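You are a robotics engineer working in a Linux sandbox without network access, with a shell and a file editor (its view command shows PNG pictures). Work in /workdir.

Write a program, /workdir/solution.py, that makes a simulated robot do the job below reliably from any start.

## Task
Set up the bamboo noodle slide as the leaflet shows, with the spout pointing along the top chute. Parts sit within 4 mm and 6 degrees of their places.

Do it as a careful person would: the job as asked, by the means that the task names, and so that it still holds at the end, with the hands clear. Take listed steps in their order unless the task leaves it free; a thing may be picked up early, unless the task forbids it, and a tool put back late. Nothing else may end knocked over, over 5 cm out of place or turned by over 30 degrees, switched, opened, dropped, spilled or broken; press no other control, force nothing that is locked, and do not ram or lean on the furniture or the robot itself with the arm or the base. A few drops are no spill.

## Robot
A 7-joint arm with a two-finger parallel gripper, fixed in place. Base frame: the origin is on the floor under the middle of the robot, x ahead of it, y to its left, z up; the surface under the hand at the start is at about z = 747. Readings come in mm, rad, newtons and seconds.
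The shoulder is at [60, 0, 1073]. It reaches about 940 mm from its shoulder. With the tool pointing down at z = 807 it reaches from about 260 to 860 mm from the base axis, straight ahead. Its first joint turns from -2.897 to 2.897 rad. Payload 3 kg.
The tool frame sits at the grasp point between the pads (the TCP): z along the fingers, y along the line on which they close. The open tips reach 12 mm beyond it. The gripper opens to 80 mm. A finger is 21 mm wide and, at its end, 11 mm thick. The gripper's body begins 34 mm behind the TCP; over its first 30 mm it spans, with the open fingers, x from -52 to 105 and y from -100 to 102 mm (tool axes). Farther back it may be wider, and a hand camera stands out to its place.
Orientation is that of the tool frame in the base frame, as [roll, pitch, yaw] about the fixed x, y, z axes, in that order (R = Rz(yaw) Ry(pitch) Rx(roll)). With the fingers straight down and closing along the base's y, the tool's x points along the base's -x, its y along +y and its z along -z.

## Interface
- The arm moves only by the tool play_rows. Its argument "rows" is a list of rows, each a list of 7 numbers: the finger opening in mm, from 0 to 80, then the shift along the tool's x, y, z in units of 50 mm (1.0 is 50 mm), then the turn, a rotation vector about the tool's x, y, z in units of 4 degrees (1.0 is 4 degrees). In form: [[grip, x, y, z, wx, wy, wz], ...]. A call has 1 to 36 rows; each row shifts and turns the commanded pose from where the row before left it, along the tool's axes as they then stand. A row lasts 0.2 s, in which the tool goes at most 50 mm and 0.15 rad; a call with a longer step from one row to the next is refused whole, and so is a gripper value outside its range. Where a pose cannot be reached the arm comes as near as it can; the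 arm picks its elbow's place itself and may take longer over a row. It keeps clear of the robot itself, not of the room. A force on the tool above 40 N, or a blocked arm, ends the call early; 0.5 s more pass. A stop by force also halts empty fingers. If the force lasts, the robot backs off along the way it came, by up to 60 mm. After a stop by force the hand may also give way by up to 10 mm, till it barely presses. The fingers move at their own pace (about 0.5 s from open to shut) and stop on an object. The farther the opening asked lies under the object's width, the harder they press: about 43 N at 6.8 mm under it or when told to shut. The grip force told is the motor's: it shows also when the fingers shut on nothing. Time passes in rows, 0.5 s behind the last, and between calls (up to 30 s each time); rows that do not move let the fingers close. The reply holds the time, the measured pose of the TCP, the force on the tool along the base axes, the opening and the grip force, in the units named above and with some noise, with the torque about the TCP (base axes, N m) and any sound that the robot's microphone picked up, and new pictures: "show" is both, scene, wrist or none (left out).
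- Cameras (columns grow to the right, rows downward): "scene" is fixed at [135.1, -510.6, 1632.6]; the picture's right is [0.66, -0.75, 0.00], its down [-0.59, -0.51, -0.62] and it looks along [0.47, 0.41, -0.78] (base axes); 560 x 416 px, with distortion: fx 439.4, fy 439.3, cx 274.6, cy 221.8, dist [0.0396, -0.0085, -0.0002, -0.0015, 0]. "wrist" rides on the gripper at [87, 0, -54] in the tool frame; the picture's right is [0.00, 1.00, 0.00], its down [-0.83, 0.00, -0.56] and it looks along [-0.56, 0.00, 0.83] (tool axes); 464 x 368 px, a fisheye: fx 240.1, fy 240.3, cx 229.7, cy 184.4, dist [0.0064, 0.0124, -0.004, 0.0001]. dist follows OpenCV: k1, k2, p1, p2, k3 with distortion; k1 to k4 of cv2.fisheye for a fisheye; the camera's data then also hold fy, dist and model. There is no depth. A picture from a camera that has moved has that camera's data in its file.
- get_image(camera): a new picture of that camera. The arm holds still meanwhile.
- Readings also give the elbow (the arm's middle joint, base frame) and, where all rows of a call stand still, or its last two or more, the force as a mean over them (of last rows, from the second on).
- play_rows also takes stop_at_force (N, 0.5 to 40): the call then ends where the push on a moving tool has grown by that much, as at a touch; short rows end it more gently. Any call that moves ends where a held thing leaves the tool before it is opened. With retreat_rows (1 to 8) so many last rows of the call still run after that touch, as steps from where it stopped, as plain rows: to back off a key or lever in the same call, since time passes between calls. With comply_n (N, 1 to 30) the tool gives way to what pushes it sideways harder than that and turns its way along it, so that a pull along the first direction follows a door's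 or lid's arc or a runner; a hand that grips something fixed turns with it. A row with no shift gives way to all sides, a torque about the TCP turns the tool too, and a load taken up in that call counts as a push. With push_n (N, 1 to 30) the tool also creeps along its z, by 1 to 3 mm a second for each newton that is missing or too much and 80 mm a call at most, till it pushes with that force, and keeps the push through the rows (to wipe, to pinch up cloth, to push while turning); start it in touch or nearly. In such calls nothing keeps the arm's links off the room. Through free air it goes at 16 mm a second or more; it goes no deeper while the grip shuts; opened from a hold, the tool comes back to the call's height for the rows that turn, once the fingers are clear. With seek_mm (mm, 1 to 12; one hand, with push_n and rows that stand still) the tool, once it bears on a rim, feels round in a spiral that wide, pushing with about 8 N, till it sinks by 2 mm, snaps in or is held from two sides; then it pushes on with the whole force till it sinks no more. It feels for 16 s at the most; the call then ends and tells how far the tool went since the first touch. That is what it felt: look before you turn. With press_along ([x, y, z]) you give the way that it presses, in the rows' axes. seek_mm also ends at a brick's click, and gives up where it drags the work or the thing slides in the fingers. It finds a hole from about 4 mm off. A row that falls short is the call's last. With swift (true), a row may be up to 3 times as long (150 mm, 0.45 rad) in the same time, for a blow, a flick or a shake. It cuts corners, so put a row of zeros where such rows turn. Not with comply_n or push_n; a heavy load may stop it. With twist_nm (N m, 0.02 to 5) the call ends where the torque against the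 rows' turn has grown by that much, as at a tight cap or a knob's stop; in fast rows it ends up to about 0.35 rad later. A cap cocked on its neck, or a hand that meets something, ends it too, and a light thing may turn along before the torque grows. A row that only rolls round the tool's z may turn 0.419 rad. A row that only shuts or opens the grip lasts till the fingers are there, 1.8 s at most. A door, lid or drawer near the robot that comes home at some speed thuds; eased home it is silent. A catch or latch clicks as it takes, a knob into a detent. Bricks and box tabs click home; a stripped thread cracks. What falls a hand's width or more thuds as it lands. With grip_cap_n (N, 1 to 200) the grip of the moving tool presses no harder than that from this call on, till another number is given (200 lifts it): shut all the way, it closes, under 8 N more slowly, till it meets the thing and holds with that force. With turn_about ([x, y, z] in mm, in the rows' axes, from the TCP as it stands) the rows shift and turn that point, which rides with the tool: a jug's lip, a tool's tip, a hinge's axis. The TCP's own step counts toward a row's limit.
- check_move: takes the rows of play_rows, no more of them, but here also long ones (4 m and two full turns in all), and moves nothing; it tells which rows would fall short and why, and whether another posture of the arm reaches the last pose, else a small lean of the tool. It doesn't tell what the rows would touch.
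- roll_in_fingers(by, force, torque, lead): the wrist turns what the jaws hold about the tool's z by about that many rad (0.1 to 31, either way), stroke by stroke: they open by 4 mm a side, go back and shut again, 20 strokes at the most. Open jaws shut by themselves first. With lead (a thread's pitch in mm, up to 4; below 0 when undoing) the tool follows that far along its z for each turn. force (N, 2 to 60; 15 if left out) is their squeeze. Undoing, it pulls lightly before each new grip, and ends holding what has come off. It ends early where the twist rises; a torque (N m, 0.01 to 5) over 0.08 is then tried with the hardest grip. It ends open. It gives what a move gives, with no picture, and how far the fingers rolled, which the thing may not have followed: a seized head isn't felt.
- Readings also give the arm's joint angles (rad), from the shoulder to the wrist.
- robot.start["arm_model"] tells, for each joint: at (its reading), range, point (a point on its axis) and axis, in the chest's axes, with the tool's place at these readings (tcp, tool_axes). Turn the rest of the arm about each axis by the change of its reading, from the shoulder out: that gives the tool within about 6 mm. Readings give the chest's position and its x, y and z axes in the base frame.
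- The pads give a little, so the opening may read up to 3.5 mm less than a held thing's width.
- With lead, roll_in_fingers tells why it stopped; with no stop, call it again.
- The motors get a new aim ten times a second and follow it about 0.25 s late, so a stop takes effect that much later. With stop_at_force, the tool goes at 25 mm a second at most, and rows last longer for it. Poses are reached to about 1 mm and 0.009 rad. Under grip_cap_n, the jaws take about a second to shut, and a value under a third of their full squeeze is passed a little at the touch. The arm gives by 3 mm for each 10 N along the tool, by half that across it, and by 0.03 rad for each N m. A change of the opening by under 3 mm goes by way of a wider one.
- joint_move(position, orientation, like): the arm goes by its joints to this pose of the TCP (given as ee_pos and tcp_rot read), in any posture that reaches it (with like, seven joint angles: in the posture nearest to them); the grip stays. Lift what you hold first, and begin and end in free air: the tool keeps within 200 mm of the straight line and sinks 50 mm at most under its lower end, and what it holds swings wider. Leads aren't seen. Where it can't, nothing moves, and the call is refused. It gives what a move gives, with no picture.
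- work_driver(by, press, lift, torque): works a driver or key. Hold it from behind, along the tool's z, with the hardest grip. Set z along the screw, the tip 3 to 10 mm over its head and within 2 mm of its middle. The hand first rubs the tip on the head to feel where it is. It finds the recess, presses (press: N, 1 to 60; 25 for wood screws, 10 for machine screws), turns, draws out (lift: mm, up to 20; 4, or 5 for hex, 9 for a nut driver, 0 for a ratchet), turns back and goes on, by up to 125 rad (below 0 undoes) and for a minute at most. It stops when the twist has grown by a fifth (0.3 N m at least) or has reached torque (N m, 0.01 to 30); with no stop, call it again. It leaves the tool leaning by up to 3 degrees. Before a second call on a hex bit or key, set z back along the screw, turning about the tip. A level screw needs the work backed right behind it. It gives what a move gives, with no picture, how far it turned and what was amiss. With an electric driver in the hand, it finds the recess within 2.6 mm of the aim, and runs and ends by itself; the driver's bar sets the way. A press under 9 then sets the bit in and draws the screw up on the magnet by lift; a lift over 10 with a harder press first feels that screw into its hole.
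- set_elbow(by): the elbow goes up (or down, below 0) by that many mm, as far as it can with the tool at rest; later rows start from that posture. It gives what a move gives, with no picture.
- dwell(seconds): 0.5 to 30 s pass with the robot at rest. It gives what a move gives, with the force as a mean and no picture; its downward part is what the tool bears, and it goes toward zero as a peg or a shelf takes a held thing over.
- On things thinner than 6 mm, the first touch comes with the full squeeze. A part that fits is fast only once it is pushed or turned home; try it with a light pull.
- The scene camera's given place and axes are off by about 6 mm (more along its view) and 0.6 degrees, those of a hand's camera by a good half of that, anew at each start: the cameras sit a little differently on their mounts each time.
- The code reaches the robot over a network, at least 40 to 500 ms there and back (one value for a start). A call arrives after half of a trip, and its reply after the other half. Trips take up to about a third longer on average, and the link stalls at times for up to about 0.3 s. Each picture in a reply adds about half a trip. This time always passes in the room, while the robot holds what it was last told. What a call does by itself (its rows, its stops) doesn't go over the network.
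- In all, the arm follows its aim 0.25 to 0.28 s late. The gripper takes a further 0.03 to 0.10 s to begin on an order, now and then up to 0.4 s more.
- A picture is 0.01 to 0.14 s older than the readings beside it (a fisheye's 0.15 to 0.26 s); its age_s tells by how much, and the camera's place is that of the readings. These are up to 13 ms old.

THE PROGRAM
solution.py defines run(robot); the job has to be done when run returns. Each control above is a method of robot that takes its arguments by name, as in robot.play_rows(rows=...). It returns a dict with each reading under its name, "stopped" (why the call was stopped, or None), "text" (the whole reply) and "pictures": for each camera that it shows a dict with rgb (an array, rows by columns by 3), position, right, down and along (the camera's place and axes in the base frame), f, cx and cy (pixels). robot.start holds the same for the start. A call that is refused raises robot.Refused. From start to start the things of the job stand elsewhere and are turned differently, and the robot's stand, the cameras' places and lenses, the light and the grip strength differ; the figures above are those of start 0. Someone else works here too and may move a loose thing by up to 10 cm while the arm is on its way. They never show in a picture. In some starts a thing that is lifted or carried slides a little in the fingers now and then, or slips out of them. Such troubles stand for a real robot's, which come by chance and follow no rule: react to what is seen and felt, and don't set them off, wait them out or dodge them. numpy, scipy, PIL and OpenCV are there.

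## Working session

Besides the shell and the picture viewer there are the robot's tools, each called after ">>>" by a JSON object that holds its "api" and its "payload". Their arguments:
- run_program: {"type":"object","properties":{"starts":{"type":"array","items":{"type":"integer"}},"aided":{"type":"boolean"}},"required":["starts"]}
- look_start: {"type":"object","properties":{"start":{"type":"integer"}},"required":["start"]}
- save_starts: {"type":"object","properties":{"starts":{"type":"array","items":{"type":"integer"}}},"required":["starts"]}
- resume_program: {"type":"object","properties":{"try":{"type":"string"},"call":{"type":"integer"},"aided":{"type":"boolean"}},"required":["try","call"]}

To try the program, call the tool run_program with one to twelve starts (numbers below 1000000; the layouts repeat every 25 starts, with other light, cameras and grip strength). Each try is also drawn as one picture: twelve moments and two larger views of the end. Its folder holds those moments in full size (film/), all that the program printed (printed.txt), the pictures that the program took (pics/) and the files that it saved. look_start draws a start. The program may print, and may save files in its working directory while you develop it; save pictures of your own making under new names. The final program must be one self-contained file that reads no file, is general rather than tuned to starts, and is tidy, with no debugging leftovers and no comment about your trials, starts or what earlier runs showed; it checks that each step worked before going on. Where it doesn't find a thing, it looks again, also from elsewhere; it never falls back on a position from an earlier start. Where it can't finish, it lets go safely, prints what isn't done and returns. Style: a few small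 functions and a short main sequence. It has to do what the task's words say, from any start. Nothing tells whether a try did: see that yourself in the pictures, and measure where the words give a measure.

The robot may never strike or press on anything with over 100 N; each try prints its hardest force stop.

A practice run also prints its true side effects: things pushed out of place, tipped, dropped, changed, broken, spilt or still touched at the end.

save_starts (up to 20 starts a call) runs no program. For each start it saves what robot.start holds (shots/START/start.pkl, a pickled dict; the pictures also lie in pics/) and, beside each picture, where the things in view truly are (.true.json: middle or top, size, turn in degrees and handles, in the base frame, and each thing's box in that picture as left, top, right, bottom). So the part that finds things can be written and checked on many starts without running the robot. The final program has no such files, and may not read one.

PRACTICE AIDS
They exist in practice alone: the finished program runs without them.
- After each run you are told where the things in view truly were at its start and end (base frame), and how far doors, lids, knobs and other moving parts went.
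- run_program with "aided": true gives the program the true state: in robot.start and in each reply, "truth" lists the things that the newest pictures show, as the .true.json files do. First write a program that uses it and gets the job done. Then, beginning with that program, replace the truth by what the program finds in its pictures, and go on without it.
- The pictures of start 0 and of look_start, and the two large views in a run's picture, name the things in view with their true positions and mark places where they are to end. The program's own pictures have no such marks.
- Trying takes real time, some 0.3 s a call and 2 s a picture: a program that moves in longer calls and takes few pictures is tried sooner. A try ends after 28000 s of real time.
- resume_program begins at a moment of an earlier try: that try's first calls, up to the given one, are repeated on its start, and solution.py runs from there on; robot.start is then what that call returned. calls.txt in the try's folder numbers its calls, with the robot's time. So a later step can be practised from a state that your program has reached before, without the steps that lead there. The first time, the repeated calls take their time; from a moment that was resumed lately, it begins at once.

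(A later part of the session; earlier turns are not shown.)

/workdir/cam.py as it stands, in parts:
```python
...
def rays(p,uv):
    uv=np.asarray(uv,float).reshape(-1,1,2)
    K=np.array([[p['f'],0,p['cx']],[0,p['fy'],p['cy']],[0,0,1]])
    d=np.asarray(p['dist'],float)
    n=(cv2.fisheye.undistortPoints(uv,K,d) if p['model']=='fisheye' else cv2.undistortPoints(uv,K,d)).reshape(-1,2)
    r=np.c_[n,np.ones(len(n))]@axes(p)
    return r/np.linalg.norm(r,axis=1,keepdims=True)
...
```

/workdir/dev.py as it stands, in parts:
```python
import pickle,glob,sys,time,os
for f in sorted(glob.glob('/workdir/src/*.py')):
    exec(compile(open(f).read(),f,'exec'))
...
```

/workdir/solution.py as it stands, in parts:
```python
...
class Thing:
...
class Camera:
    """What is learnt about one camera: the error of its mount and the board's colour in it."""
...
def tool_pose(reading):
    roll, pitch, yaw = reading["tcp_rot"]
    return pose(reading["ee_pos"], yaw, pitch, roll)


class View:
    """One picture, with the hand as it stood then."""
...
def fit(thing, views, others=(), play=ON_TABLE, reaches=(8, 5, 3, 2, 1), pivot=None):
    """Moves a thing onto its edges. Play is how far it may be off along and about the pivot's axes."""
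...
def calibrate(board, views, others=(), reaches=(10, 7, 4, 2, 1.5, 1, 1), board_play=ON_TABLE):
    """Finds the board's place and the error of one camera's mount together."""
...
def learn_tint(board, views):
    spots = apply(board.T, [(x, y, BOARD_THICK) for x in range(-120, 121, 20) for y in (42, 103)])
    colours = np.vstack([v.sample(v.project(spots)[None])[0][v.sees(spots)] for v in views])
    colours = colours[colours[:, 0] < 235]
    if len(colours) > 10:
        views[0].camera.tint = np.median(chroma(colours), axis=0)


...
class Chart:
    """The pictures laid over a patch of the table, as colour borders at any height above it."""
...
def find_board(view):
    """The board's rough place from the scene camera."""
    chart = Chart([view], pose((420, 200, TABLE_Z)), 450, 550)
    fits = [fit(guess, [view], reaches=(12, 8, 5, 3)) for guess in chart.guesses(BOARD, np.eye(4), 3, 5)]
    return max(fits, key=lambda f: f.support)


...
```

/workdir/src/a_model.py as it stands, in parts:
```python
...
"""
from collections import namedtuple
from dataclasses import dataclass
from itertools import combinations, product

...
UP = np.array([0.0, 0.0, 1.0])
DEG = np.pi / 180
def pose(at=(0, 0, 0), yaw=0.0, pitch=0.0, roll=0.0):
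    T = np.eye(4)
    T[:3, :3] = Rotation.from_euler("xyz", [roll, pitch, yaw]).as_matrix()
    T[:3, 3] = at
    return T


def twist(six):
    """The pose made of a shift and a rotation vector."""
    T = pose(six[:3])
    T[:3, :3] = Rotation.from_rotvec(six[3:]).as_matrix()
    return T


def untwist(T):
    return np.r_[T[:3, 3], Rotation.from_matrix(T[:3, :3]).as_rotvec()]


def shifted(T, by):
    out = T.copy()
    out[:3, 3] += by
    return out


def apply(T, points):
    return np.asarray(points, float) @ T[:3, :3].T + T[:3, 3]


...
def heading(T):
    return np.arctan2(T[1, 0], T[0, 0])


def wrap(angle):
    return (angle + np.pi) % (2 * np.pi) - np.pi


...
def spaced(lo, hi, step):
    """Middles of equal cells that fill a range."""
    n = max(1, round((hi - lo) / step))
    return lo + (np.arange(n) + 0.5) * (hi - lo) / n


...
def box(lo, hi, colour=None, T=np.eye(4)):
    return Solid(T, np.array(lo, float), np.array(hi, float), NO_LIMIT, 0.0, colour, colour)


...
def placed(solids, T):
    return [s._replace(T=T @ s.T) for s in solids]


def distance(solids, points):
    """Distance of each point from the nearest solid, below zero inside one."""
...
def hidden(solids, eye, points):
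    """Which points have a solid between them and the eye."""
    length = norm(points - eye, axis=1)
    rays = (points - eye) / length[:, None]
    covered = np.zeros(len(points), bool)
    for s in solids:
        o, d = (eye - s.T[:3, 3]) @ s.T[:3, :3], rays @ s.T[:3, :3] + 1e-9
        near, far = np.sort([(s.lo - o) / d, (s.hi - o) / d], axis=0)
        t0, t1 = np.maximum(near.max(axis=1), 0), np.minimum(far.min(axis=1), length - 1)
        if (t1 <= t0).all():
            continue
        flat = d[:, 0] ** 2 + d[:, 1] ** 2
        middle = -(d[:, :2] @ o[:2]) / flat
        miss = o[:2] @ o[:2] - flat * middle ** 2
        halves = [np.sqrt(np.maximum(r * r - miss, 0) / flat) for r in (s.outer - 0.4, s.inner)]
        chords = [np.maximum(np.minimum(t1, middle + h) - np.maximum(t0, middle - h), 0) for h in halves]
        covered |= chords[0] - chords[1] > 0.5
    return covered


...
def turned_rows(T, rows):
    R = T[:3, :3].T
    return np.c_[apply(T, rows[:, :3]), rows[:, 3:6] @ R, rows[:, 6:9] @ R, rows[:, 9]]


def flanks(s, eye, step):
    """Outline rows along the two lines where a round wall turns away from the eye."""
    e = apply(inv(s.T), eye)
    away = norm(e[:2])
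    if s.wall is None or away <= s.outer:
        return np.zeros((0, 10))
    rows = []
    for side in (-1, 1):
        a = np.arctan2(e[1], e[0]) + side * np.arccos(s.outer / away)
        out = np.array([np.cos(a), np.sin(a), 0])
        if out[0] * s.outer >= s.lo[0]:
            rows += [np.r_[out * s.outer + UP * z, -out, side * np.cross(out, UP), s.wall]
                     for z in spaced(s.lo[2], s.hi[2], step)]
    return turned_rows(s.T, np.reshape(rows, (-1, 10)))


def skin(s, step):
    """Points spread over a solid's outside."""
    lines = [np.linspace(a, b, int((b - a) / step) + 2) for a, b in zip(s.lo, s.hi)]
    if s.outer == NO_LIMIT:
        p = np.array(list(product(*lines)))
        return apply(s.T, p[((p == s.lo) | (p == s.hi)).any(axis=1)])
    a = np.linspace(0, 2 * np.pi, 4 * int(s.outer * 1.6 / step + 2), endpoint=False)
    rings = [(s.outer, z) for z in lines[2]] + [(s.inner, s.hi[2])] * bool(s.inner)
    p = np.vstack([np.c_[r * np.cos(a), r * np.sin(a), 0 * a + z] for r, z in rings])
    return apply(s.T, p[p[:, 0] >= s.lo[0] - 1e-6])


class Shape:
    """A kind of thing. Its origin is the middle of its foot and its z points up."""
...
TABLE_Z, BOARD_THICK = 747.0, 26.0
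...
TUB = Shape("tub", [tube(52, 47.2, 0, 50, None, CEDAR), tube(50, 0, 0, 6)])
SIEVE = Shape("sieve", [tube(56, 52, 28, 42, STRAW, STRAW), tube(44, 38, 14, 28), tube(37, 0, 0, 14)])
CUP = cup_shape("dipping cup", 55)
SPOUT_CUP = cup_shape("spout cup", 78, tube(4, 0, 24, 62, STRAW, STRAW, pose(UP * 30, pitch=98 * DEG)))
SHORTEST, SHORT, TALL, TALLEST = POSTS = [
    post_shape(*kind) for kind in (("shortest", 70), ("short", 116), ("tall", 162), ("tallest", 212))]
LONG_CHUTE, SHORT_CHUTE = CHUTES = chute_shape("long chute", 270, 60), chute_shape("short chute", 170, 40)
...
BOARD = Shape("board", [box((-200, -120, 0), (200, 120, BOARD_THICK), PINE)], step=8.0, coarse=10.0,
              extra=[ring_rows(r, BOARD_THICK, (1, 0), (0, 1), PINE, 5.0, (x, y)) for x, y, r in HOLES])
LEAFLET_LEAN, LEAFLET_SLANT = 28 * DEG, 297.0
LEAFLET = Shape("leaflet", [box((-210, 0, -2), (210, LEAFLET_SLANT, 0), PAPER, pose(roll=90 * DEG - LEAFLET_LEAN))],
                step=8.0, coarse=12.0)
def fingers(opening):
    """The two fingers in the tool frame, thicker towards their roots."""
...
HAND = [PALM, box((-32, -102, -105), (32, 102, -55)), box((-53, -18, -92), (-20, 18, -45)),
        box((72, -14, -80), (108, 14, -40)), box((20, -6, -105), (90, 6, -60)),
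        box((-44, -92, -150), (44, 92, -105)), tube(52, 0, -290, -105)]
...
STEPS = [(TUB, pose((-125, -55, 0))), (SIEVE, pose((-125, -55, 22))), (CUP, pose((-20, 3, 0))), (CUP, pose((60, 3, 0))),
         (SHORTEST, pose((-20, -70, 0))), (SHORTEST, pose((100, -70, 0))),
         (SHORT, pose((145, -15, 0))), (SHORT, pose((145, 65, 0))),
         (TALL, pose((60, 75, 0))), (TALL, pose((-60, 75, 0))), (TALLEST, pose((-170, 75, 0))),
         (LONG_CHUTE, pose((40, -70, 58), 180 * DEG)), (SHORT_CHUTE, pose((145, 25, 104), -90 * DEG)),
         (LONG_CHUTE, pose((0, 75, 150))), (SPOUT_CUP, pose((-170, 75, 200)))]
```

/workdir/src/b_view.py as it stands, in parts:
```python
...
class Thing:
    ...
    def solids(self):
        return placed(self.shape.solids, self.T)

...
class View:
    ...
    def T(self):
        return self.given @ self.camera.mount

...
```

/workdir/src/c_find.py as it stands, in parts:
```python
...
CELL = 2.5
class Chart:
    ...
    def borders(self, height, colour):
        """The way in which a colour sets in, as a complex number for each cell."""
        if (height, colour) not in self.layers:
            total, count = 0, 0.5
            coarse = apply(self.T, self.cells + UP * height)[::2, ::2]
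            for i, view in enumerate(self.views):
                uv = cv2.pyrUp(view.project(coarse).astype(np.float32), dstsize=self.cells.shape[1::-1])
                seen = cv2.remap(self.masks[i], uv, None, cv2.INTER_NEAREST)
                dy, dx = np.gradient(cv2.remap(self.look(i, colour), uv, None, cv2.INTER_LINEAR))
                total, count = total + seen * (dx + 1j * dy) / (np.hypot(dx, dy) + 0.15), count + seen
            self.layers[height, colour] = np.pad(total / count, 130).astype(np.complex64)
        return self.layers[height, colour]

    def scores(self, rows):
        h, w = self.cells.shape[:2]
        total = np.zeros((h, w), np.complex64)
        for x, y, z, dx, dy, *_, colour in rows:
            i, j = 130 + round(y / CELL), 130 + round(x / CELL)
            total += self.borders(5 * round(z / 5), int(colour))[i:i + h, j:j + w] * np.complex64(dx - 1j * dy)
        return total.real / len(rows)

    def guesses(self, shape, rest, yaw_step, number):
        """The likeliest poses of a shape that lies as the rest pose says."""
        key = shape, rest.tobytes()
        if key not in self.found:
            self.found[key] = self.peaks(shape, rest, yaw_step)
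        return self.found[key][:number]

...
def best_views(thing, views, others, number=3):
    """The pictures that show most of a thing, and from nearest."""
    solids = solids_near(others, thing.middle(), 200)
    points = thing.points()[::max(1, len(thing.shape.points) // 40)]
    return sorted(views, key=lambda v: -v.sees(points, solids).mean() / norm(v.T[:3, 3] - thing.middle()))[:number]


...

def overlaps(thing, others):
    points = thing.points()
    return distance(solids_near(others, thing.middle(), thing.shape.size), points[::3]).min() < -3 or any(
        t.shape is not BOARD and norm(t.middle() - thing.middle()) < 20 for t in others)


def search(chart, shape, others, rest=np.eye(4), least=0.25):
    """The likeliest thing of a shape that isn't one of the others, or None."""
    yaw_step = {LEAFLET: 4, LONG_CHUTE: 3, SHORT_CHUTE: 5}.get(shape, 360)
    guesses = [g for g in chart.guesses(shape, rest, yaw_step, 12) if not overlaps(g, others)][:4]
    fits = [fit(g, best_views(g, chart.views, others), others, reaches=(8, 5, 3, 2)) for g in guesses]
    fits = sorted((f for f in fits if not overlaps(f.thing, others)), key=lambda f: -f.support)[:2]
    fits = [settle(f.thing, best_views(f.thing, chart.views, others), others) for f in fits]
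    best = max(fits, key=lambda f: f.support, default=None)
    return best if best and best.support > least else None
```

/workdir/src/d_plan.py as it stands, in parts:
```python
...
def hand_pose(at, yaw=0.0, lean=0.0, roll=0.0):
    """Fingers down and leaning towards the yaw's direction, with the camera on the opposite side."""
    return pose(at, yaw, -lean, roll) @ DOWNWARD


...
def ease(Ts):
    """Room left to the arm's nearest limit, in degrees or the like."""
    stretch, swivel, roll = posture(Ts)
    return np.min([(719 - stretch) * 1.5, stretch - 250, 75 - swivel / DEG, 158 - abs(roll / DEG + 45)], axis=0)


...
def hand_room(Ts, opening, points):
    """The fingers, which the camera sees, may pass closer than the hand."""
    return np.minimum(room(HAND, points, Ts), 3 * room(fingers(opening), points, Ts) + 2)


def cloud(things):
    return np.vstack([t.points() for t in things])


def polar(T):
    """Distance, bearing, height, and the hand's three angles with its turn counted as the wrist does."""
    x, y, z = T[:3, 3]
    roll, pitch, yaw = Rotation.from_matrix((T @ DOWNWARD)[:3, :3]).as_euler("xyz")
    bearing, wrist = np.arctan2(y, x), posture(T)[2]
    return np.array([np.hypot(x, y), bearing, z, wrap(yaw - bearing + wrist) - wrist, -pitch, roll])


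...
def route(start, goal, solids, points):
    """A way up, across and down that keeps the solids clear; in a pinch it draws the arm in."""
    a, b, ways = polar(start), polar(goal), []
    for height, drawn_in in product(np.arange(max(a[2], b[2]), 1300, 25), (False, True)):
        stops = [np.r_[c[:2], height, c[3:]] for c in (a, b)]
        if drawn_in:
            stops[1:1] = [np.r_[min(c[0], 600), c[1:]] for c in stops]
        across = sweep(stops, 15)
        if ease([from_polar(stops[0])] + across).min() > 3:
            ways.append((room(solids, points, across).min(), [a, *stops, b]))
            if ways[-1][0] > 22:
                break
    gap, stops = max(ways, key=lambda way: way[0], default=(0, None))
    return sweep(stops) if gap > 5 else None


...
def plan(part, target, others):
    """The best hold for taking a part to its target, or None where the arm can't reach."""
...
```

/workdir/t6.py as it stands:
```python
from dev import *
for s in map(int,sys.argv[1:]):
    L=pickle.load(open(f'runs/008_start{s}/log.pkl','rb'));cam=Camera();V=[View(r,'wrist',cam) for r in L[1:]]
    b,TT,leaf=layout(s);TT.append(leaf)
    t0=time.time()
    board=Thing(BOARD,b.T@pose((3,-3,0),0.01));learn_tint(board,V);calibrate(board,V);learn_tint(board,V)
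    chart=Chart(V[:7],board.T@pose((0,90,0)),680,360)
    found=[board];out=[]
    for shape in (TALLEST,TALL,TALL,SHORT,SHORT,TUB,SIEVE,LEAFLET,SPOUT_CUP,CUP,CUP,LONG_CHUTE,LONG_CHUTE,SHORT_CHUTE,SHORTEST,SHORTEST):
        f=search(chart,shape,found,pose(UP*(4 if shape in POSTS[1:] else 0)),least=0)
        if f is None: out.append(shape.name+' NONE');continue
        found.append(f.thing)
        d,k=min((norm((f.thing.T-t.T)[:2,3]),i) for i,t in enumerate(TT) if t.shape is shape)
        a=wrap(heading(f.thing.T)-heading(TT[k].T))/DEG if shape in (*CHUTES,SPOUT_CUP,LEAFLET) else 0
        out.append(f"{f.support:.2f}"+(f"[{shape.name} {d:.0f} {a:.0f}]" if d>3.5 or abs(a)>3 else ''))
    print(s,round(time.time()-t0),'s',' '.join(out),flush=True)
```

```bash
cd /workdir && python - <<'EOF'
s=open('src/a_model.py').read()
a=s.index('    rows = []\n    for side in (-1, 1):\n        a = np.arctan2(e[1]');b=s.index('def skin')
s=s[:a]+'''    zs = spaced(s.lo[2], s.hi[2], step)
    side = np.repeat([-1, 1], len(zs))
    a = np.arctan2(e[1], e[0]) + side * np.arccos(s.outer / away)
    x, y, o = np.cos(a), np.sin(a), 0 * a
    rows = np.transpose([x * s.outer, y * s.outer, np.tile(zs, 2), -x, -y, o, side * y, -side * x, o, o + s.wall])
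    return turned_rows(s.T, rows[rows[:, 0] >= s.lo[0]])


'''+s[b:]
s=s.replace('''    return np.c_[apply(T, rows[:, :3]), rows[:, 3:6] @ R, rows[:, 6:9] @ R, rows[:, 9]]''','''    return np.hstack([apply(T, rows[:, :3]), rows[:, 3:6] @ R, rows[:, 6:9] @ R, rows[:, 9:]])''')
s=s.replace('''        o, d = (eye - s.T[:3, 3]) @ s.T[:3, :3], rays @ s.T[:3, :3] + 1e-9
        near, far = np.sort([(s.lo - o) / d, (s.hi - o) / d], axis=0)
        t0, t1 = np.maximum(near.max(axis=1), 0), np.minimum(far.min(axis=1), length - 1)
        if (t1 <= t0).all():
            continue
        flat = d[:, 0] ** 2 + d[:, 1] ** 2
        middle = -(d[:, :2] @ o[:2]) / flat
''','''        o, d = (eye - s.T[:3, 3]) @ s.T[:3, :3], s.T[:3, :3].T @ rays.T + 1e-9
        a, b = (s.lo - o)[:, None] / d, (s.hi - o)[:, None] / d
        t0, t1 = np.maximum(np.minimum(a, b).max(axis=0), 0), np.minimum(np.maximum(a, b).min(axis=0), length - 1)
        if (t1 <= t0).all():
            continue
        flat = d[0] ** 2 + d[1] ** 2
        middle = -(o[:2] @ d[:2]) / flat
''')
open('src/a_model.py','w').write(s)
s=open('src/c_find.py').read()
s=s.replace('''        """The way in which a colour sets in, as a complex number for each cell."""''','''        """The way in which a colour sets in at each cell, as an x and a y part."""''')
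s=s.replace('''                total, count = total + seen * (dx + 1j * dy) / (np.hypot(dx, dy) + 0.15), count + seen
            self.layers[height, colour] = np.pad(total / count, 130).astype(np.complex64)''','''                total, count = total + seen * np.array([dx, dy]) / (np.hypot(dx, dy) + 0.15), count + seen
            self.layers[height, colour] = [np.pad(part, 130).astype(np.float32) for part in total / count]''')
s=s.replace('''        total = np.zeros((h, w), np.complex64)
        for x, y, z, dx, dy, *_, colour in rows:
            i, j = 130 + round(y / CELL), 130 + round(x / CELL)
            total += self.borders(5 * round(z / 5), int(colour))[i:i + h, j:j + w] * np.complex64(dx - 1j * dy)
        return total.real / len(rows)''','''        total = np.zeros((h, w), np.float32)
        for x, y, z, dx, dy, *_, colour in rows.tolist():
            i, j = 130 + round(y / CELL), 130 + round(x / CELL)
            for part, way in zip(self.borders(5 * round(z / 5), int(colour)), (dx, dy)):
                cv2.scaleAdd(part[i:i + h, j:j + w], way, total, total)
        return total / len(rows)''')
a=s.index('def overlaps');b=s.index('def search')
s=s[:a]+'''def overlaps(thing, others):
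    """Whether a thing would share its space with one of the others."""
    points, near = thing.points()[::2], [t for t in others if norm(t.middle() - thing.middle()) < 400]
    return any((distance(t.solids(), points) < (-3 if t.shape is BOARD else 1)).mean() > 0.03 for t in near)


'''+s[b:]
s=s.replace("[g for g in chart.guesses(shape, rest, yaw_step, 12) if not overlaps(g, others)][:4]","list(islice((g for g in chart.guesses(shape, rest, yaw_step, 40) if not overlaps(g, others)), 4))")
open('src/c_find.py','w').write(s)
s=open('src/a_model.py').read()
s=s.replace("from itertools import combinations, product","from itertools import islice, product")
open('src/a_model.py','w').write(s)
EOF
export OMP_NUM_THREADS=1; python -m cProfile -s tottime t6.py 7 | head -18 | cut -c1-150
```

```text
7 22 s 0.53 0.57 0.55 0.63 0.52 0.88 0.90 0.77 0.78 0.78 0.66 0.59 0.53 0.55[short chute 4 1] 0.61 0.58
         3528501 function calls (3513247 primitive calls) in 23.128 seconds

   Ordered by: internal time

   ncalls  tottime  percall  cumtime  percall filename:lineno(function)
    68208    4.928    0.000    4.928    0.000 {scaleAdd}
     3056    2.405    0.001    3.241    0.001 a_model.py:108(hidden)
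   235048    2.083    0.000    2.083    0.000 {method 'reduce' of 'numpy.ufunc' objects}
    12359    1.382    0.000    2.491    0.000 b_view.py:48(project)
     2219    1.054    0.000    4.892    0.002 b_view.py:97(find_edges)
    34104    0.876    0.000    3.976    0.000 c_find.py:34(borders)
     4480    0.762    0.000    1.717    0.000 b_view.py:77(likeness)
     2951    0.707    0.000    0.707    0.000 {remap}
    19665    0.401    0.000    0.411    0.000 a_model.py:46(apply)
     4482    0.340    0.000    0.348    0.000 _function_base_impl.py:1391(diff)
    12359    0.339    0.000    0.485    0.000 _polynomial_impl.py:711(polyval)
      290    0.329    0.001    9.294    0.032 c_find.py:47(scores)
```

```bash
cd /workdir && cat > src/e_arm.py <<'EOF'


# ---------------------------------------------------------------- the arm

class Mishap(Exception):
    """A move didn't go as planned."""


class Arm:
    def __init__(self, robot):
        self.robot, self.reading, self.camera = robot, robot.start, Camera()
        self.opening, self.load = 80.0, []

    @property
    def T(self):
        return tool_pose(self.reading)

    @property
    def width(self):
        return self.reading["gripper_width"]

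    def play(self, poses, still=0, show=None, **options):
        """Goes through the poses, and tells why it was stopped if it was."""
        steps = [untwist(inv(a) @ b) for a, b in zip([self.T, *poses], poses)] + [np.zeros(6)] * still
        rows = [[float(v) for v in (self.opening, *s[:3] / 50, *s[3:] / (4 * DEG))] for s in steps]
        while rows:
            batch, rows = rows[:36], rows[36:]
            self.reading = self.robot.play_rows(rows=batch, **options, **({"show": show} if show and not rows else {}))
            if self.reading["stopped"]:
                return self.reading["stopped"]
        return None

    def line(self, goal, step):
        d = np.r_[goal[:3, 3] - self.T[:3, 3], untwist(inv(self.T) @ goal)[3:]]
        n = int(max(norm(d[:3]) / step, norm(d[3:]) * 300 / step)) + 1
        return [shifted(self.T @ twist(np.r_[0, 0, 0, d[3:] * i / n]), d[:3] * i / n) for i in range(1, n + 1)]

    def follow(self, poses, **options):
        """A move through free air."""
        why = self.play(poses, **options)
        if why:
            raise Mishap(why)

    def move(self, goal, step=30.0, **options):
        self.follow(self.line(goal, step), **options)

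    def look(self, goal=None, step=30.0, **options):
        """Moves straight to the goal, if there is one, and takes a picture at rest."""
        self.follow([] if goal is None else self.line(goal, step), still=2, show="wrist", **options)
        return View(self.reading, "wrist", self.camera)

    def travel(self, goal, things):
        """Goes to the goal above and around the things, and takes a picture there."""
        way = route(self.T, goal, HAND + fingers(max(self.width, self.opening)) + self.load, cloud(things))
        if way is None:
            raise Mishap("no free way")
        self.follow(way)
        return self.look(goal)

    def jaws(self, opening):
        self.opening = opening
        self.play([], still=1)
EOF
cat > src/f_survey.py <<'EOF'


# ---------------------------------------------------------------- looking round

CAMERA_AT, CLEAR_SIGHT = np.array([87.0, 0, -54]), np.array([-0.41, 0, 0.91])
ABOVE_ALL = TABLE_Z + 300
# Spots in the board's frame and how the hand is turned for each: a first round, and a second from elsewhere.
ROUNDS = [[(-380, -20, 0), (-450, 120, 50), (-230, 250, -50), (80, 240, 40), (400, 130, -50), (400, -30, 30)],
          [(520, 50, 100), (250, 250, -60), (0, 0, 90), (-100, 350, 10), (-400, 330, -30), (-540, 0, -60), (-300, 0, 110)]]
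KIT = [TALLEST, TALL, TALL, SHORT, SHORT, TUB, SIEVE, SPOUT_CUP, CUP, CUP,
       LONG_CHUTE, LONG_CHUTE, SHORT_CHUTE, SHORTEST, SHORTEST]


class Bench:
    """What is known to stand on the table."""

    def __init__(self, board):
        self.board, self.fixtures, self.parts, self.extent = board, [board], [], None

    def things(self, *without):
        return [t for t in self.fixtures + self.parts if t not in without]

    def missing(self):
        have = Counter(t.shape for t in self.parts)
        return [shape for i, shape in enumerate(KIT) if KIT[:i].count(shape) >= have[shape]]


def viewpoint(spot, turn, lowest, things):
    """A tool pose from which the camera has a clear sight of a spot."""
    for height, lean in product(np.arange(lowest, 1250, 30), np.array([-15, 0, 15, 30, -30]) * DEG):
        T = hand_pose((0, 0, 0), np.arctan2(spot[1], spot[0]) + turn * DEG, lean)
        eye, ray = apply(T, CAMERA_AT), apply(T, CLEAR_SIGHT)
        T[:3, 3] = spot - eye + ray * (height + eye[2] - spot[2]) / ray[2]
        if ease(T) > 20 and hand_room([T], 80, cloud(things))[0] > 22:
            return T
    return None


def look_at(arm, spots, things, lowest=ABOVE_ALL):
    """Pictures of the spots, each given with the hand's turn, as far as the arm gets there."""
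    arm.opening = 80.0
    stands = [viewpoint(spot, turn, lowest, things) for spot, turn in spots]
    return [arm.travel(T, things) for T in stands if T is not None]


def locate_board(arm):
    """The board from the scene camera, then from the hand's."""
    scene = View(arm.robot.start, "scene", Camera())
    for turn in (0, 70, -70):
        rough = find_board(scene, (420, 200), (450, 550))
        spot = rough.thing.T[:3, 3] if rough.support > 0.4 else apply(pose(yaw=turn * DEG / 2), (550, 0, TABLE_Z))
        view = look_at(arm, [(spot, turn)], [Thing(BOARD, pose(spot))])[0]
        near = find_board(view, spot[:2], (300, 300))
        if near.support > 0.4:
            learn_tint(near.thing, [view])
            return near.thing, [view]
        scene = View(arm.robot.get_image(camera="scene"), "scene", Camera())
    raise Mishap("the board wasn't found")


def holder_of(posts):
    """The holder lies under the row of longer posts."""
    feet = np.array([p.T[:2, 3] for p in posts])
    a, b = max(product(feet, feet), key=lambda ends: norm(ends[0] - ends[1]))
    return Thing(HOLDER, pose((*(a + b) / 2, TABLE_Z), np.arctan2(*(b - a)[::-1])))


def survey(arm):
    """Finds the board, the leaflet and every part, and learns the camera's errors on the way."""
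    board, views = locate_board(arm)
    bench = Bench(board)
    for spots in ROUNDS:
        views += look_at(arm, [(apply(board.T, (x, y, 0)), turn) for x, y, turn in spots], [board])
        calibrate(board, views)
        learn_tint(board, views)
        chart = Chart(views, board.T @ pose((0, 100, 0)), 680, 380)
        bench.fixtures, bench.parts = [board], []
        for shape in [LEAFLET] + KIT:
            found = search(chart, shape, bench.things(), pose(UP * HOLDER_FLOOR * (shape in POSTS[1:])))
            if found:
                (bench.fixtures if shape is LEAFLET else bench.parts).append(found.thing)
        if not bench.missing() and len(bench.fixtures) > 1:
            break
    else:
        raise Mishap("not found: " + (", ".join(shape.name for shape in bench.missing()) or "leaflet"))
    bench.fixtures.append(holder_of([t for t in bench.parts if t.shape in POSTS[1:]]))
    bench.extent = cv2.convexHull(cloud(bench.things())[:, :2].astype(np.float32))
    close = look_at(arm, [(apply(board.T, (x, 0, 0)), turn) for x, turn in ((60, 100), (-60, -80))], bench.things(), 890)
    calibrate(board, views + close, bench.things(board), reaches=(4, 2, 1.5, 1, 1))
    for part in bench.parts:
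        part.T = fit(part, best_views(part, views, bench.things(part)), bench.things(part), reaches=(3, 2, 1)).thing.T
    return bench
EOF
cat > src/g_job.py <<'EOF'


# ---------------------------------------------------------------- moving a part

HOVER = 55.0
IN_HAND = np.array([2, 1.5, 2, 0.008, 0.02, 0.008])
STANDING = np.array([2, 2, 1, 0.004, 0.004, 0.006])


def sight(part, view, bench):
    """Brings a part's place up to date from a close picture."""
    seen = fit(part, [view], bench.things(part), reaches=(6, 4, 2, 1))
    if seen.support < 0.3:
        raise Mishap(f"the {part.shape.name} isn't where it was")
    part.T = seen.thing.T


def pick(arm, bench, part, move):
    """Grips a part and gives its pose in the tool's frame."""
    grip = inv(part.T) @ move.pick
    arm.opening = move.hold.opening
    sight(part, arm.travel(shifted(move.pick, UP * HOVER), bench.things()), bench)
    sight(part, arm.look(shifted(part.T @ grip, UP * HOVER / 2)), bench)
    sight(part, arm.look(part.T @ grip, 4, stop_at_force=8), bench)
    if norm((part.T @ grip - arm.T)[:3, 3]) > 2:
        arm.move(part.T @ grip, 3, stop_at_force=8)
    slip = untwist(inv(arm.T) @ part.T @ grip) * [1, 0, 1, 0, 1, 0]
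    arm.jaws(0)
    if abs(arm.width - move.hold.width + 1.5) > 4:
        raise Mishap(f"the {part.shape.name} isn't between the fingers")
    held = twist(slip) @ inv(grip)
    arm.load = placed(part.shape.solids, held)
    arm.move(shifted(arm.T, UP * 30), 8)
    return held


def measure(arm, bench, part, held, view):
    """The held part's pose in the tool's frame and the board's pose, both from one picture."""
    part.T = view.tool @ held
    seen = fit(part, [view], bench.things(part), IN_HAND, (5, 3, 2, 1), view.tool)
    part.T = seen.thing.T
    board = fit(bench.board, [view], bench.things(bench.board), STANDING, (3, 2, 1))
    return inv(view.tool) @ part.T, board.thing.T


def upright_like(T, target, shape):
    """The target, turned as the part at T is where its turn doesn't matter."""
    return target if shape in (*CHUTES, SPOUT_CUP) else pose(target[:3, 3], heading(T))


def align(arm, bench, part, held, move, target):
    """Brings the held part over its place, and gives the tool's pose that seats it."""
    above = UP * (22 if target[2, 3] > TABLE_Z + 40 else 36)
    view = arm.travel(shifted(move.place, above + UP * 8), bench.things(part))
    for _ in range(5):
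        held, board = measure(arm, bench, part, held, view)
        seated = upright_like(part.T, board @ inv(bench.board.T) @ target, part.shape) @ inv(held)
        error = untwist(inv(part.T) @ shifted(seated, above) @ held)
        if norm(error[:2]) < 0.8 and abs(error[2]) < 3 and norm(error[3:]) < 0.012:
            break
        view = arm.look(shifted(seated, above), 10)
    return seated


def insert(arm, seated):
    down = [float(v) for v in -arm.T[2, :3]]
    why = arm.play(arm.line(shifted(seated, -UP * 4), 2), stop_at_force=4)
    if arm.T[2, 3] - seated[2, 3] > 3:
        arm.play([], still=10, push_n=8, seek_mm=4, press_along=down)
    return arm.T[2, 3] - seated[2, 3] < 3


def let_go(arm, opening):
    arm.load = []
    arm.jaws(opening)
    return arm.look(shifted(arm.T, UP * HOVER), 12)


def carry(arm, bench, part, move, target):
    held = pick(arm, bench, part, move)
    insert(arm, align(arm, bench, part, held, move, target))
    part.T = upright_like(part.T, target, part.shape)
    sight(part, let_go(arm, move.hold.opening), bench)


# ---------------------------------------------------------------- choosing the next move

def gap_of(move):
    return move.gap if move else -100


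def free_spots(bench, part):
    """Poses on the open table where a part can wait, the roomiest first."""
    points, spots = cloud(bench.things(part))[:, :2], []
    yaws = np.arange(0, 360, 45) * DEG if part.shape in (*CHUTES, SPOUT_CUP) else [0]
    for x, y, yaw in product(range(-560, 561, 40), range(-120, 241, 40), yaws):
        T = bench.board.T @ pose((x, y, 0), yaw)
        own = apply(T, part.shape.points[::25])[:, :2]
        if all(cv2.pointPolygonTest(bench.extent, p, True) > 5 for p in own.tolist()):
            gap = min(norm(points - p, axis=1).min() for p in own)
            if gap > 30:
                spots.append((min(gap, 130) - 0.25 * abs(norm(T[:2, 3]) - 600), T))
    return [T for _, T in sorted(spots, key=lambda spot: -spot[0])]


def parking(bench, part, onward=None):
    """A move that sets a part down on the open table, from where it can go on to the onward pose."""
    others = bench.things(part)
    for T in free_spots(bench, part)[:12]:
        if onward is None or gap_of(plan(Thing(part.shape, T), onward, others)) > 12:
            move = plan(part, T, others)
            if gap_of(move) > 1:
                return part, move, T
    return None


def next_move(bench, shape, target, loose):
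    """The part for this step, or else what has to be moved first, with its plan and its target."""
    move, part = max(((plan(t, target, bench.things(t)), t) for t in loose if t.shape is shape), key=lambda m: gap_of(m[0]))
    if gap_of(move) >= 7:
        return part, move, target
    near = [t for t in loose if t.shape in POSTS and t.shape.height > shape.height and norm(t.middle() - part.middle()) < 220]
    near.sort(key=lambda t: -gap_of(plan(part, target, bench.things(part, t))) - t.shape.height / 100)
    for t in near:
        way = parking(bench, t)
        if way and way[1].gap >= 7:
            return way
    if gap_of(move) > 1:
        return part, move, target
    way = parking(bench, part, target)
    if way is None:
        raise Mishap(f"no way to grip the {shape.name}")
    return way


def run(robot):
    arm = Arm(robot)
    bench = survey(arm)
    loose = list(bench.parts)
    for shape, spot in STEPS:
        target = bench.board.T @ spot
        while True:
            part, move, to = next_move(bench, shape, target, loose)
            carry(arm, bench, part, move, to)
            if to is target:
                break
        loose.remove(part)
    arm.move(shifted(arm.T, UP * 60))
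EOF
python - <<'EOF'
s=open('/workdir/src/a_model.py').read()
s=s.replace("from collections import namedtuple","from collections import Counter, namedtuple")
s=s.replace("LEAFLET_LEAN, LEAFLET_SLANT = 28","HOLDER, HOLDER_FLOOR = Shape(\"holder\", [box((-195, -24, 0), (195, 24, 20))], coarse=10.0), 4.0\nLEAFLET_LEAN, LEAFLET_SLANT = 28")
open('/workdir/src/a_model.py','w').write(s)
s=open('/workdir/src/d_plan.py').read()
s=s.replace('''    """A way up, across and down that keeps the solids clear; in a pinch it draws the arm in."""''','''    """A way up and across to above the goal that keeps the solids clear; in a pinch it draws the arm in."""''').replace("[a, *stops, b]))","[a, *stops]))")
open('/workdir/src/d_plan.py','w').write(s)
EOF
cat > wrap.py <<'EOF'
# ---- dev wrapper
import pickle,time,traceback,functools
np.set_printoptions(precision=1,suppress=True,linewidth=200)
NAMES={'socket board':BOARD,'shortest bamboo post':SHORTEST,'short bamboo post':SHORT,'tall bamboo post':TALL,'tallest bamboo post':TALLEST,'long bamboo chute':LONG_CHUTE,'short bamboo chute':SHORT_CHUTE,'bamboo dipping cup':CUP,'bamboo spout cup':SPOUT_CUP,'small cedar tub':TUB,'woven noodle sieve':SIEVE}
class Rec:
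    def __init__(s,robot):
        s.r=robot;s.start=robot.start;s.log=[('start',{},s.slim(robot.start))];s.Refused=robot.Refused;s.out=open('trace.txt','w');s.npic=0;s.last=robot.start;s.t0=time.process_time()
    def slim(s,r):
        r=dict(r);r['pictures']={k:{a:b for a,b in p.items() if a!='rgb'} for k,p in r.get('pictures',{}).items()};return r
    def say(s,*a): print(*a,file=s.out,flush=True)
    def __getattr__(s,name):
        def f(**kw):
            r=getattr(s.r,name)(**kw);s.log.append((name,kw,s.slim(r)))
            if r.get('pictures'): s.npic+=1
            if 'ee_pos' in r:
                s.last=r
                o={k:v for k,v in kw.items() if k not in('rows','show','press_along')}
                s.say(f"  #{len(s.log)-1} n{len(kw.get('rows',[]))}",o or '',np.array(r['ee_pos']),'F',np.array(r['wrist_force']),'w',r['gripper_width'],f"pic{s.npic}" if r.get('pictures') else '',r['stopped'] or '',[l for l in r['text'].split('\n') if l.split(':')[0] not in ('t','ee_pos','tcp_rot','wrist_force','moment','gripper_width','finger_force','joint angles','elbow',"joints allow a turn about the tool's z of",'chest position','chest axes','mean force','stopped') and not l.startswith(('stopped','picture'))] or '')
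            return r
        return f
REC=None
def truth_err(part):
    c=[t for t in REC.last.get('truth',[]) if NAMES.get(t['name']) is part.shape]
    if not c: return ''
    m=apply(part.T,(part.shape.points.min(0)+part.shape.points.max(0))/2)
    t=min(c,key=lambda t:norm(m-t['centre']))
    return f"est-true {m-t['centre']} tilt {np.degrees(np.arccos(min(1,part.T[2,2]))):.1f}/{t['tilt']}"+(f" yaw {np.degrees(wrap(heading(part.T)-t['yaw']*DEG)):.1f}" if part.shape in (*CHUTES,SPOUT_CUP,BOARD) else '')
def spy(name,before=None,after=None):
    f=globals()[name]
    @functools.wraps(f)
    def g(*a,**k):
        if before: before(*a,**k)
        r=f(*a,**k)
        if after: after(r,*a,**k)
        return r
    globals()[name]=g
LASTFIT=[]
spy('fit',after=lambda r,*a,**k:(LASTFIT.append(r),LASTFIT.__delitem__(slice(0,-4))))
exec(open('/workdir/spies.py').read()) if False else None
SPIES
_run=run
def run(robot):
    global REC
    REC=Rec(robot)
    try: _run(REC)
    except Exception:
        REC.say(traceback.format_exc());print(traceback.format_exc()[-600:])
    finally:
        print('cpu',round(time.process_time()-REC.t0));pickle.dump(REC.log,open('log.pkl','wb'))
EOF
cat > spies.py <<'EOF'
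spy('carry',before=lambda arm,bench,part,move,target:REC.say(f"CARRY {part.shape.name} from {apply(inv(bench.board.T),part.T[:3,3])} to {apply(inv(bench.board.T),target[:3,3])} gap {move.gap:.0f} pick {np.degrees(polar(move.pick)[3:5])} place {np.degrees(polar(move.place)[3:5])} open {move.hold.opening} cost {move.hold.cost:.1f}"))
spy('sight',after=lambda r,part,*a:REC.say(f"    sight {LASTFIT[-1].support:.2f}/{LASTFIT[-1].count}",truth_err(part)))
spy('measure',after=lambda r,arm,bench,part,held,view:REC.say(f"    measure {LASTFIT[-2].support:.2f}/{LASTFIT[-2].count} d",untwist(r[0]@inv(held))*[1,1,1,57,57,57],truth_err(part),f'| board {LASTFIT[-1].support:.2f}',untwist(inv(bench.board.T)@r[1])*[1,1,1,57,57,57]))
spy('insert',after=lambda r,arm,seated:REC.say("    insert",r,arm.T[:3,3]-seated[:3,3]))
spy('survey',after=lambda b,arm:(REC.say('SURVEY mount',untwist(arm.camera.mount)*[1,1,1,57,57,57],arm.camera.tint,truth_err(b.board)),[REC.say('   ',t.shape.name,apply(inv(b.board.T),t.T[:3,3]),round(wrap(heading(t.T)-heading(b.board.T))/DEG)) for t in b.things()]))
EOF
cat > build.py <<'EOF'
import sys,glob
parts=[open(f).read() for f in sorted(glob.glob('/workdir/src/*.py'))]
for f in sys.argv[1:]:
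    parts.append('\n\n'+open('/workdir/'+f).read().replace("exec(open('/workdir/spies.py').read()) if False else None\nSPIES\n",open('/workdir/spies.py').read()))
open('/workdir/solution.py','w').write(''.join(parts))
compile(''.join(parts),'solution.py','exec')
EOF
python build.py wrap.py && python -c "import solution"
```

```text
(no output)
```

>>> {"api": "run_program", "payload": {"starts": [0], "aided": true}}

```text
start 0: the program ran to its end; ended at 170 s after 48 calls; force stops 0; side effects: none; picture: runs/010_start0/film.png
truly, at the start (base frame, mm): socket board middle [591.0, 0.0, 760.0], turned -90.0 degrees; shortest bamboo post middle [861.0, 4.0, 782.0], turned -39.0 degrees; shortest bamboo post middle [776.0, -233.0, 782.0], turned -169.0 degrees; short bamboo post middle [759.0, 0.0, 809.0], turned -90.0 degrees; short bamboo post middle [760.0, -168.0, 809.0], turned -90.0 degrees; tall bamboo post middle [758.0, 168.0, 832.0], turned -90.0 degrees; tall bamboo post middle [759.0, -56.0, 832.0], turned -90.0 degrees; tallest bamboo post middle [759.0, 56.0, 857.0], turned -90.0 degrees; long bamboo chute middle [581.0, 264.0, 777.0], turned 2.0 degrees; short bamboo chute middle [608.0, 343.0, 776.0], turned -180.0 degrees; long bamboo chute middle [660.0, 414.0, 777.0], turned 179.0 degrees; bamboo dipping cup middle [768.0, -383.0, 774.0], turned -85.0 degrees; bamboo dipping cup middle [620.0, -421.0, 774.0], turned 9.0 degrees; bamboo spout cup middle [498.0, -430.0, 786.0], turned -83.0 degrees; small cedar tub middle [521.0, -293.0, 772.0], turned -114.0 degrees; woven noodle sieve middle [678.0, -278.0, 768.0], turned -93.0 degrees
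truly, at the end (base frame, mm): socket board middle [591.0, 0.0, 760.0], turned -90.0 degrees; shortest bamboo post middle [861.0, 4.0, 782.0], turned -39.0 degrees; shortest bamboo post middle [776.0, -233.0, 782.0], turned -169.0 degrees; short bamboo post middle [759.0, 0.0, 809.0], turned -90.0 degrees; short bamboo post middle [760.0, -168.0, 809.0], turned -90.0 degrees; tall bamboo post middle [758.0, 168.0, 832.0], turned -90.0 degrees; tall bamboo post middle [759.0, -56.0, 832.0], turned -90.0 degrees; tallest bamboo post middle [759.0, 56.0, 857.0], turned -90.0 degrees; long bamboo chute middle [581.0, 264.0, 777.0], turned 2.0 degrees; short bamboo chute middle [608.0, 343.0, 776.0], turned -180.0 degrees; long bamboo chute middle [660.0, 414.0, 777.0], turned 179.0 degrees; bamboo dipping cup middle [768.0, -383.0, 774.0], turned -85.0 degrees; bamboo dipping cup middle [620.0, -421.0, 774.0], turned 9.0 degrees; bamboo spout cup middle [498.0, -430.0, 786.0], turned -83.0 degrees; small cedar tub middle [537.0, 125.0, 780.0], turned -57.0 degrees; woven noodle sieve middle [538.0, 125.0, 798.0], turned -57.0 degrees
le "solution.py", line 1104, in run
    try: _run(REC)
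         ~~~~^^^^^
  File "solution.py", line 1050, in run
    carry(arm, bench, part, move, to)
    ~~~~~^^^^^^^^^^^^^^^^^^^^^^^^^^^^
  File "solution.py", line 1089, in g
    r=f(*a,**k)
  File "solution.py", line 989, in carry
    sight(part, let_go(arm, move.hold.opening), bench)
    ~~~~~^^^^^^^^^^^^^^^^^^^^^^^^^^^^^^^^^^^^^^^^^^^^^
  File "solution.py", line 1089, in g
    r=f(*a,**k)
  File "solution.py", line 920, in sight
    raise Mishap(f"the {part.shape.name} isn't where it was")
<run_path>.Mishap: the sieve isn't where it was

cpu 26
```

```bash
cd /workdir && cut -c1-260 runs/010_start0/trace.txt | head -100
```

```text
  #1 n13  [ 596.3    1.3 1043.1] F [ 0.4  0.1 -0.1] w 80.0   
  #2 n3  [ 597.6    3.2 1047.6] F [-0.7  0.1 -0.2] w 80.0 pic1  
  #3 n13  [ 585.1  377.6 1047. ] F [-0.3  0.   0.6] w 80.0   
  #4 n3  [ 582.   380.8 1047.8] F [-0.1  0.6 -1.3] w 80.0 pic2  
  #5 n10  [ 702.7  377.  1050.6] F [0.7 0.  0.1] w 80.0   
  #6 n3  [ 704.2  373.6 1046.9] F [ 0.7 -0.6 -0.4] w 80.0 pic3  
  #7 n19  [ 703.8  324.1 1046.1] F [-0.4 -0.3 -0.2] w 80.0   
  #8 n3  [ 704.1  324.9 1047.1] F [ 0.2 -0.2  1.1] w 80.0 pic4  
  #9 n15  [ 777.4 -121.4 1048.4] F [-0.7 -0.2 -0.1] w 80.0   
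  #10 n3  [ 774.8 -124.9 1047.4] F [ 0.7  0.  -0.2] w 80.0 pic5  
  #11 n17  [ 710.9 -335.5 1048.8] F [-0.7 -0.8  0.4] w 80.0   
  #12 n3  [ 711.  -334.1 1046.5] F [ 1.6  0.5 -0.1] w 80.0 pic6  
  #13 n13  [ 576.2 -405.5 1045.2] F [ 0.1  0.4 -0.4] w 80.0   
  #14 n3  [ 574.5 -405.6 1046.5] F [-0.9  0.  -0.4] w 80.0 pic7  
  #15 n15  [ 589.1  -26.2 1046.4] F [ 0.4  0.8 -0.6] w 80.0   
  #16 n8  [590.5 -23.1 890.2] F [ 0.2 -0.2  0.1] w 80.0 pic8  
  #17 n24  [601.2  27.3 892.2] F [-0.7 -0.4 -0.4] w 80.0   
  #18 n3  [601.7  27.5 889.2] F [0.3 0.7 0.2] w 80.0 pic9  
SURVEY mount [ 3.  -0.3  1.1  0.4  0.1  0.2] [-0.1 -0.3] est-true [ 1.   0.4 -0. ] tilt 0.0/0 yaw -0.2
    board [0. 0. 0.] 0
    leaflet [346.3 233.9   0. ] -2
    holder [ -0.6 168.    0. ] 0
    tallest post [-55.6 167.7   4. ] 0
    tall post [ 56.2 168.6   4. ] 0
    tall post [-168.5  166.6    4. ] 0
    short post [168.2 169.3   4. ] 0
    short post [  0.4 168.2   4. ] 0
    tub [293.7 -69.6   0. ] 0
    sieve [278.1  87.6   0. ] 0
    spout cup [411.9 -94.9   0. ] 7
    dipping cup [382.9 178.3   0. ] 0
    dipping cup [420.8  29.5   0. ] 0
    long chute [-264.   -12.3   -0. ] 92
    long chute [-414.    69.8   -0. ] -91
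    short chute [-342.9   17.7   -0. ] -90
    shortest post [233.1 185.9   0. ] 0
    shortest post [ -4.1 270.8   0. ] 0
CARRY tub from [293.7 -69.6   0. ] to [-125.  -55.    0.] gap 21 pick [-5.9  0. ] place [ 1.5 -0. ] open 30 cost 0.0
  #19 n10  [ 545.  -251.   890.2] F [-1.   0.5 -0.9] w 29.6   
  #20 n4  [ 547.4 -249.   847.5] F [0.2 0.6 0. ] w 29.6 pic10  
    sight 1.00/191 est-true [ 0.6 -0.2  0. ] tilt 0.0/0
  #21 n3  [ 546.6 -249.9  818.7] F [-0.7  0.2  0.4] w 29.6 pic11  
    sight 0.99/182 est-true [ 0.9 -0.4  0. ] tilt 0.0/0
  #22 n9 {'stop_at_force': 8} [ 546.5 -251.8  794.2] F [ 0.9  0.6 -0.3] w 29.6 pic12  
    sight 0.87/171 est-true [ 0.9 -0.9  0. ] tilt 0.0/0
  #23 n1  [ 546.4 -251.9  794.1] F [-0.9 -0.2  0. ] w 3.8   
  #24 n4  [ 546.5 -252.   824.1] F [-0.3  0.2 -0.6] w 3.8   
  #25 n16  [519.5 175.  860.1] F [ 0.3  0.2 -1. ] w 3.8   
  #26 n3  [521.9 170.8 836.4] F [ 0.6  0.3 -0.1] w 3.8 pic13  
    measure 0.84/150 d [-0.4  0.3 -0.1  0.2  0.9 -0. ] est-true [ 0.3 -0.4  0.4] tilt 1.2/0 | board 0.90 [ 0.1  0.1 -0.3  0.1 -0.1 -0.1]
  #27 n3  [520.3 172.9 829.2] F [ 0.2 -0.3 -1. ] w 3.8 pic14  
    measure 0.90/150 d [-0.3 -0.1 -0.   0.  -0.1 -0. ] est-true [ 0.6 -0.1  0.1] tilt 0.5/1 | board 0.95 [ 0.2  0.2 -0.2  0.  -0.1 -0. ]
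  #28 n3  [520.3 170.4 830.1] F [ 0.2 -0.4 -0.5] w 3.8 pic15  
    measure 0.87/150 d [ 0.  -0.1  0.1 -0.   0.1  0. ] est-true [1.4 0.2 0. ] tilt 0.2/1 | board 0.91 [-0.1  0.3 -0.3  0.  -0.1 -0. ]
  #29 n3  [519.6 170.9 829.9] F [ 0.1  0.  -0.3] w 3.8 pic16  
    measure 0.88/150 d [ 0.2  0.2 -0.1 -0.  -0.1  0. ] est-true [ 0.5 -0.1 -0.1] tilt 0.1/1 | board 0.92 [ 0.1  0.1 -0.3  0.  -0.1 -0. ]
  #30 n21 {'stop_at_force': 4} [519.9 171.7 802.5] F [-0.4 -0.2  1.5] w 3.8  stopped in row 17: the force on the tool changed by as much as was asked; the commanded pose now lies on the row's line, as far along as the tool got 
  #31 n10 {'push_n': 8, 'seek_mm': 4} [519.8 170.4 802.5] F [0.  0.8 0.4] w 3.8  stopped in row 10: it sank and bears again, or is held from two sides; the commanded pose is now the measured one ['the tool went since the first touch: [-0.3, -1.5, 0.3]']
    insert False [ 0.2 -1.   9. ]
  #32 n1  [520.  170.7 802.5] F [ 0.   0.2 -0.4] w 30.0   
  #33 n7  [520.8 172.6 856.4] F [ 0.2  0.3 -0.1] w 30.0 pic17  
    sight 0.31/197 est-true [ 2.  -0.5 -8. ] tilt 0.0/0
CARRY sieve from [278.1  87.6   0. ] to [-125.  -55.   22.] gap 23 pick [-3.6  0. ] place [ 2.3 -0. ] open 26 cost 0.0
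  #34 n19  [ 647.2 -327.4  855. ] F [ 0.  -0.7  1.7] w 26.0   
  #35 n3  [ 652.8 -323.2  847.3] F [0.  0.4 0.7] w 26.0 pic18  
    sight 0.78/265 est-true [1.1 0.4 0. ] tilt 0.0/0
  #36 n3  [ 651.2 -325.1  819.3] F [ 0.3  0.5 -1. ] w 26.0 pic19  
    sight 0.70/259 est-true [1.3 0.5 0. ] tilt 0.0/0
  #37 n10 {'stop_at_force': 8} [ 658.  -325.8  791.3] F [-0.1  0.3  0.5] w 26.0 pic20  
    sight 0.65/255 est-true [1.3 0.5 0. ] tilt 0.0/0
  #38 n2 {'stop_at_force': 8} [ 653.9 -326.1  790.5] F [-0.5 -0.1 -0.1] w 26.0   
  #39 n1  [ 654.2 -325.9  791. ] F [0.3 0.1 0.6] w 3.7   
  #40 n4  [ 654.8 -325.7  821.3] F [ 0.  -0.5 -0.4] w 3.7   
  #41 n16  [545.5  72.8 883. ] F [ 0.   0.4 -0.3] w 3.7   
  #42 n3  [547.5  72.3 856.6] F [ 0.4 -0.7 -0.1] w 3.7 pic21  
    measure 0.81/231 d [-0.9 -0.1 -0.2 -0.3  0.   0. ] est-true [0.7 0.7 0.6] tilt 0.4/0 | board 0.88 [ 0.5 -0.6 -0.3  0.1  0.1  0.3]
  #43 n3  [544.4  73.2 848.8] F [-0.5  0.4 -0.1] w 3.7 pic22  
    measure 0.80/232 d [ 0.2  0.  -0.1 -0.1  0.  -0. ] est-true [1.5 0.4 1.2] tilt 0.4/1 | board 0.75 [ 1.   0.3 -0.8  0.2 -0.1  0.3]
  #44 n3  [545.2  70.9 846.7] F [-0.4  0.5 -0.8] w 3.7 pic23  
    measure 0.81/233 d [ 0.1  0.  -0.  -0.  -0.  -0. ] est-true [1.  1.2 1.6] tilt 0.1/0 | board 0.72 [ 1.   0.3 -0.8  0.2 -0.1  0.3]
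  #45 n20 {'stop_at_force': 4} [544.3  70.  820.9] F [-0.9  0.   0.5] w 3.7  stopped in row 14: the force on the tool changed by as much as was asked; the commanded pose now lies on the row's line, as far along as the tool got 
  #46 n10 {'push_n': 8, 'seek_mm': 4} [550.1  71.3 820.8] F [-8.1  3.2  5.8] w 3.7   ['the tool went since the first touch: [5.6, 1.4, -0.1]']
    insert False [5.  0.2 9.9]
  #47 n1  [550.2  70.8 820.4] F [ 0.1 -0.5  0.8] w 25.7   
  #48 n7  [550.1  68.9 871.9] F [ 0.7 -0.4  0. ] w 25.7 pic24  
Traceback (most recent call last):
  File "solution.py", line 1104, in run
    try: _run(REC)
         ~~~~^^^^^
  File "solution.py", line 1050, in run
    carry(arm, bench, part, move, to)
    ~~~~~^^^^^^^^^^^^^^^^^^^^^^^^^^^^
  File "solution.py", line 1089, in g
    r=f(*a,**k)
  File "solution.py", line 989, in carry
    sight(part, let_go(arm, move.hold.opening), bench)
    ~~~~~^^^^^^^^^^^^^^^^^^^^^^^^^^^^^^^^^^^^^^^^^^^^^
  File "solution.py", line 1089, in g
    r=f(*a,**k)
  File "solution.py", line 920, in sight
```

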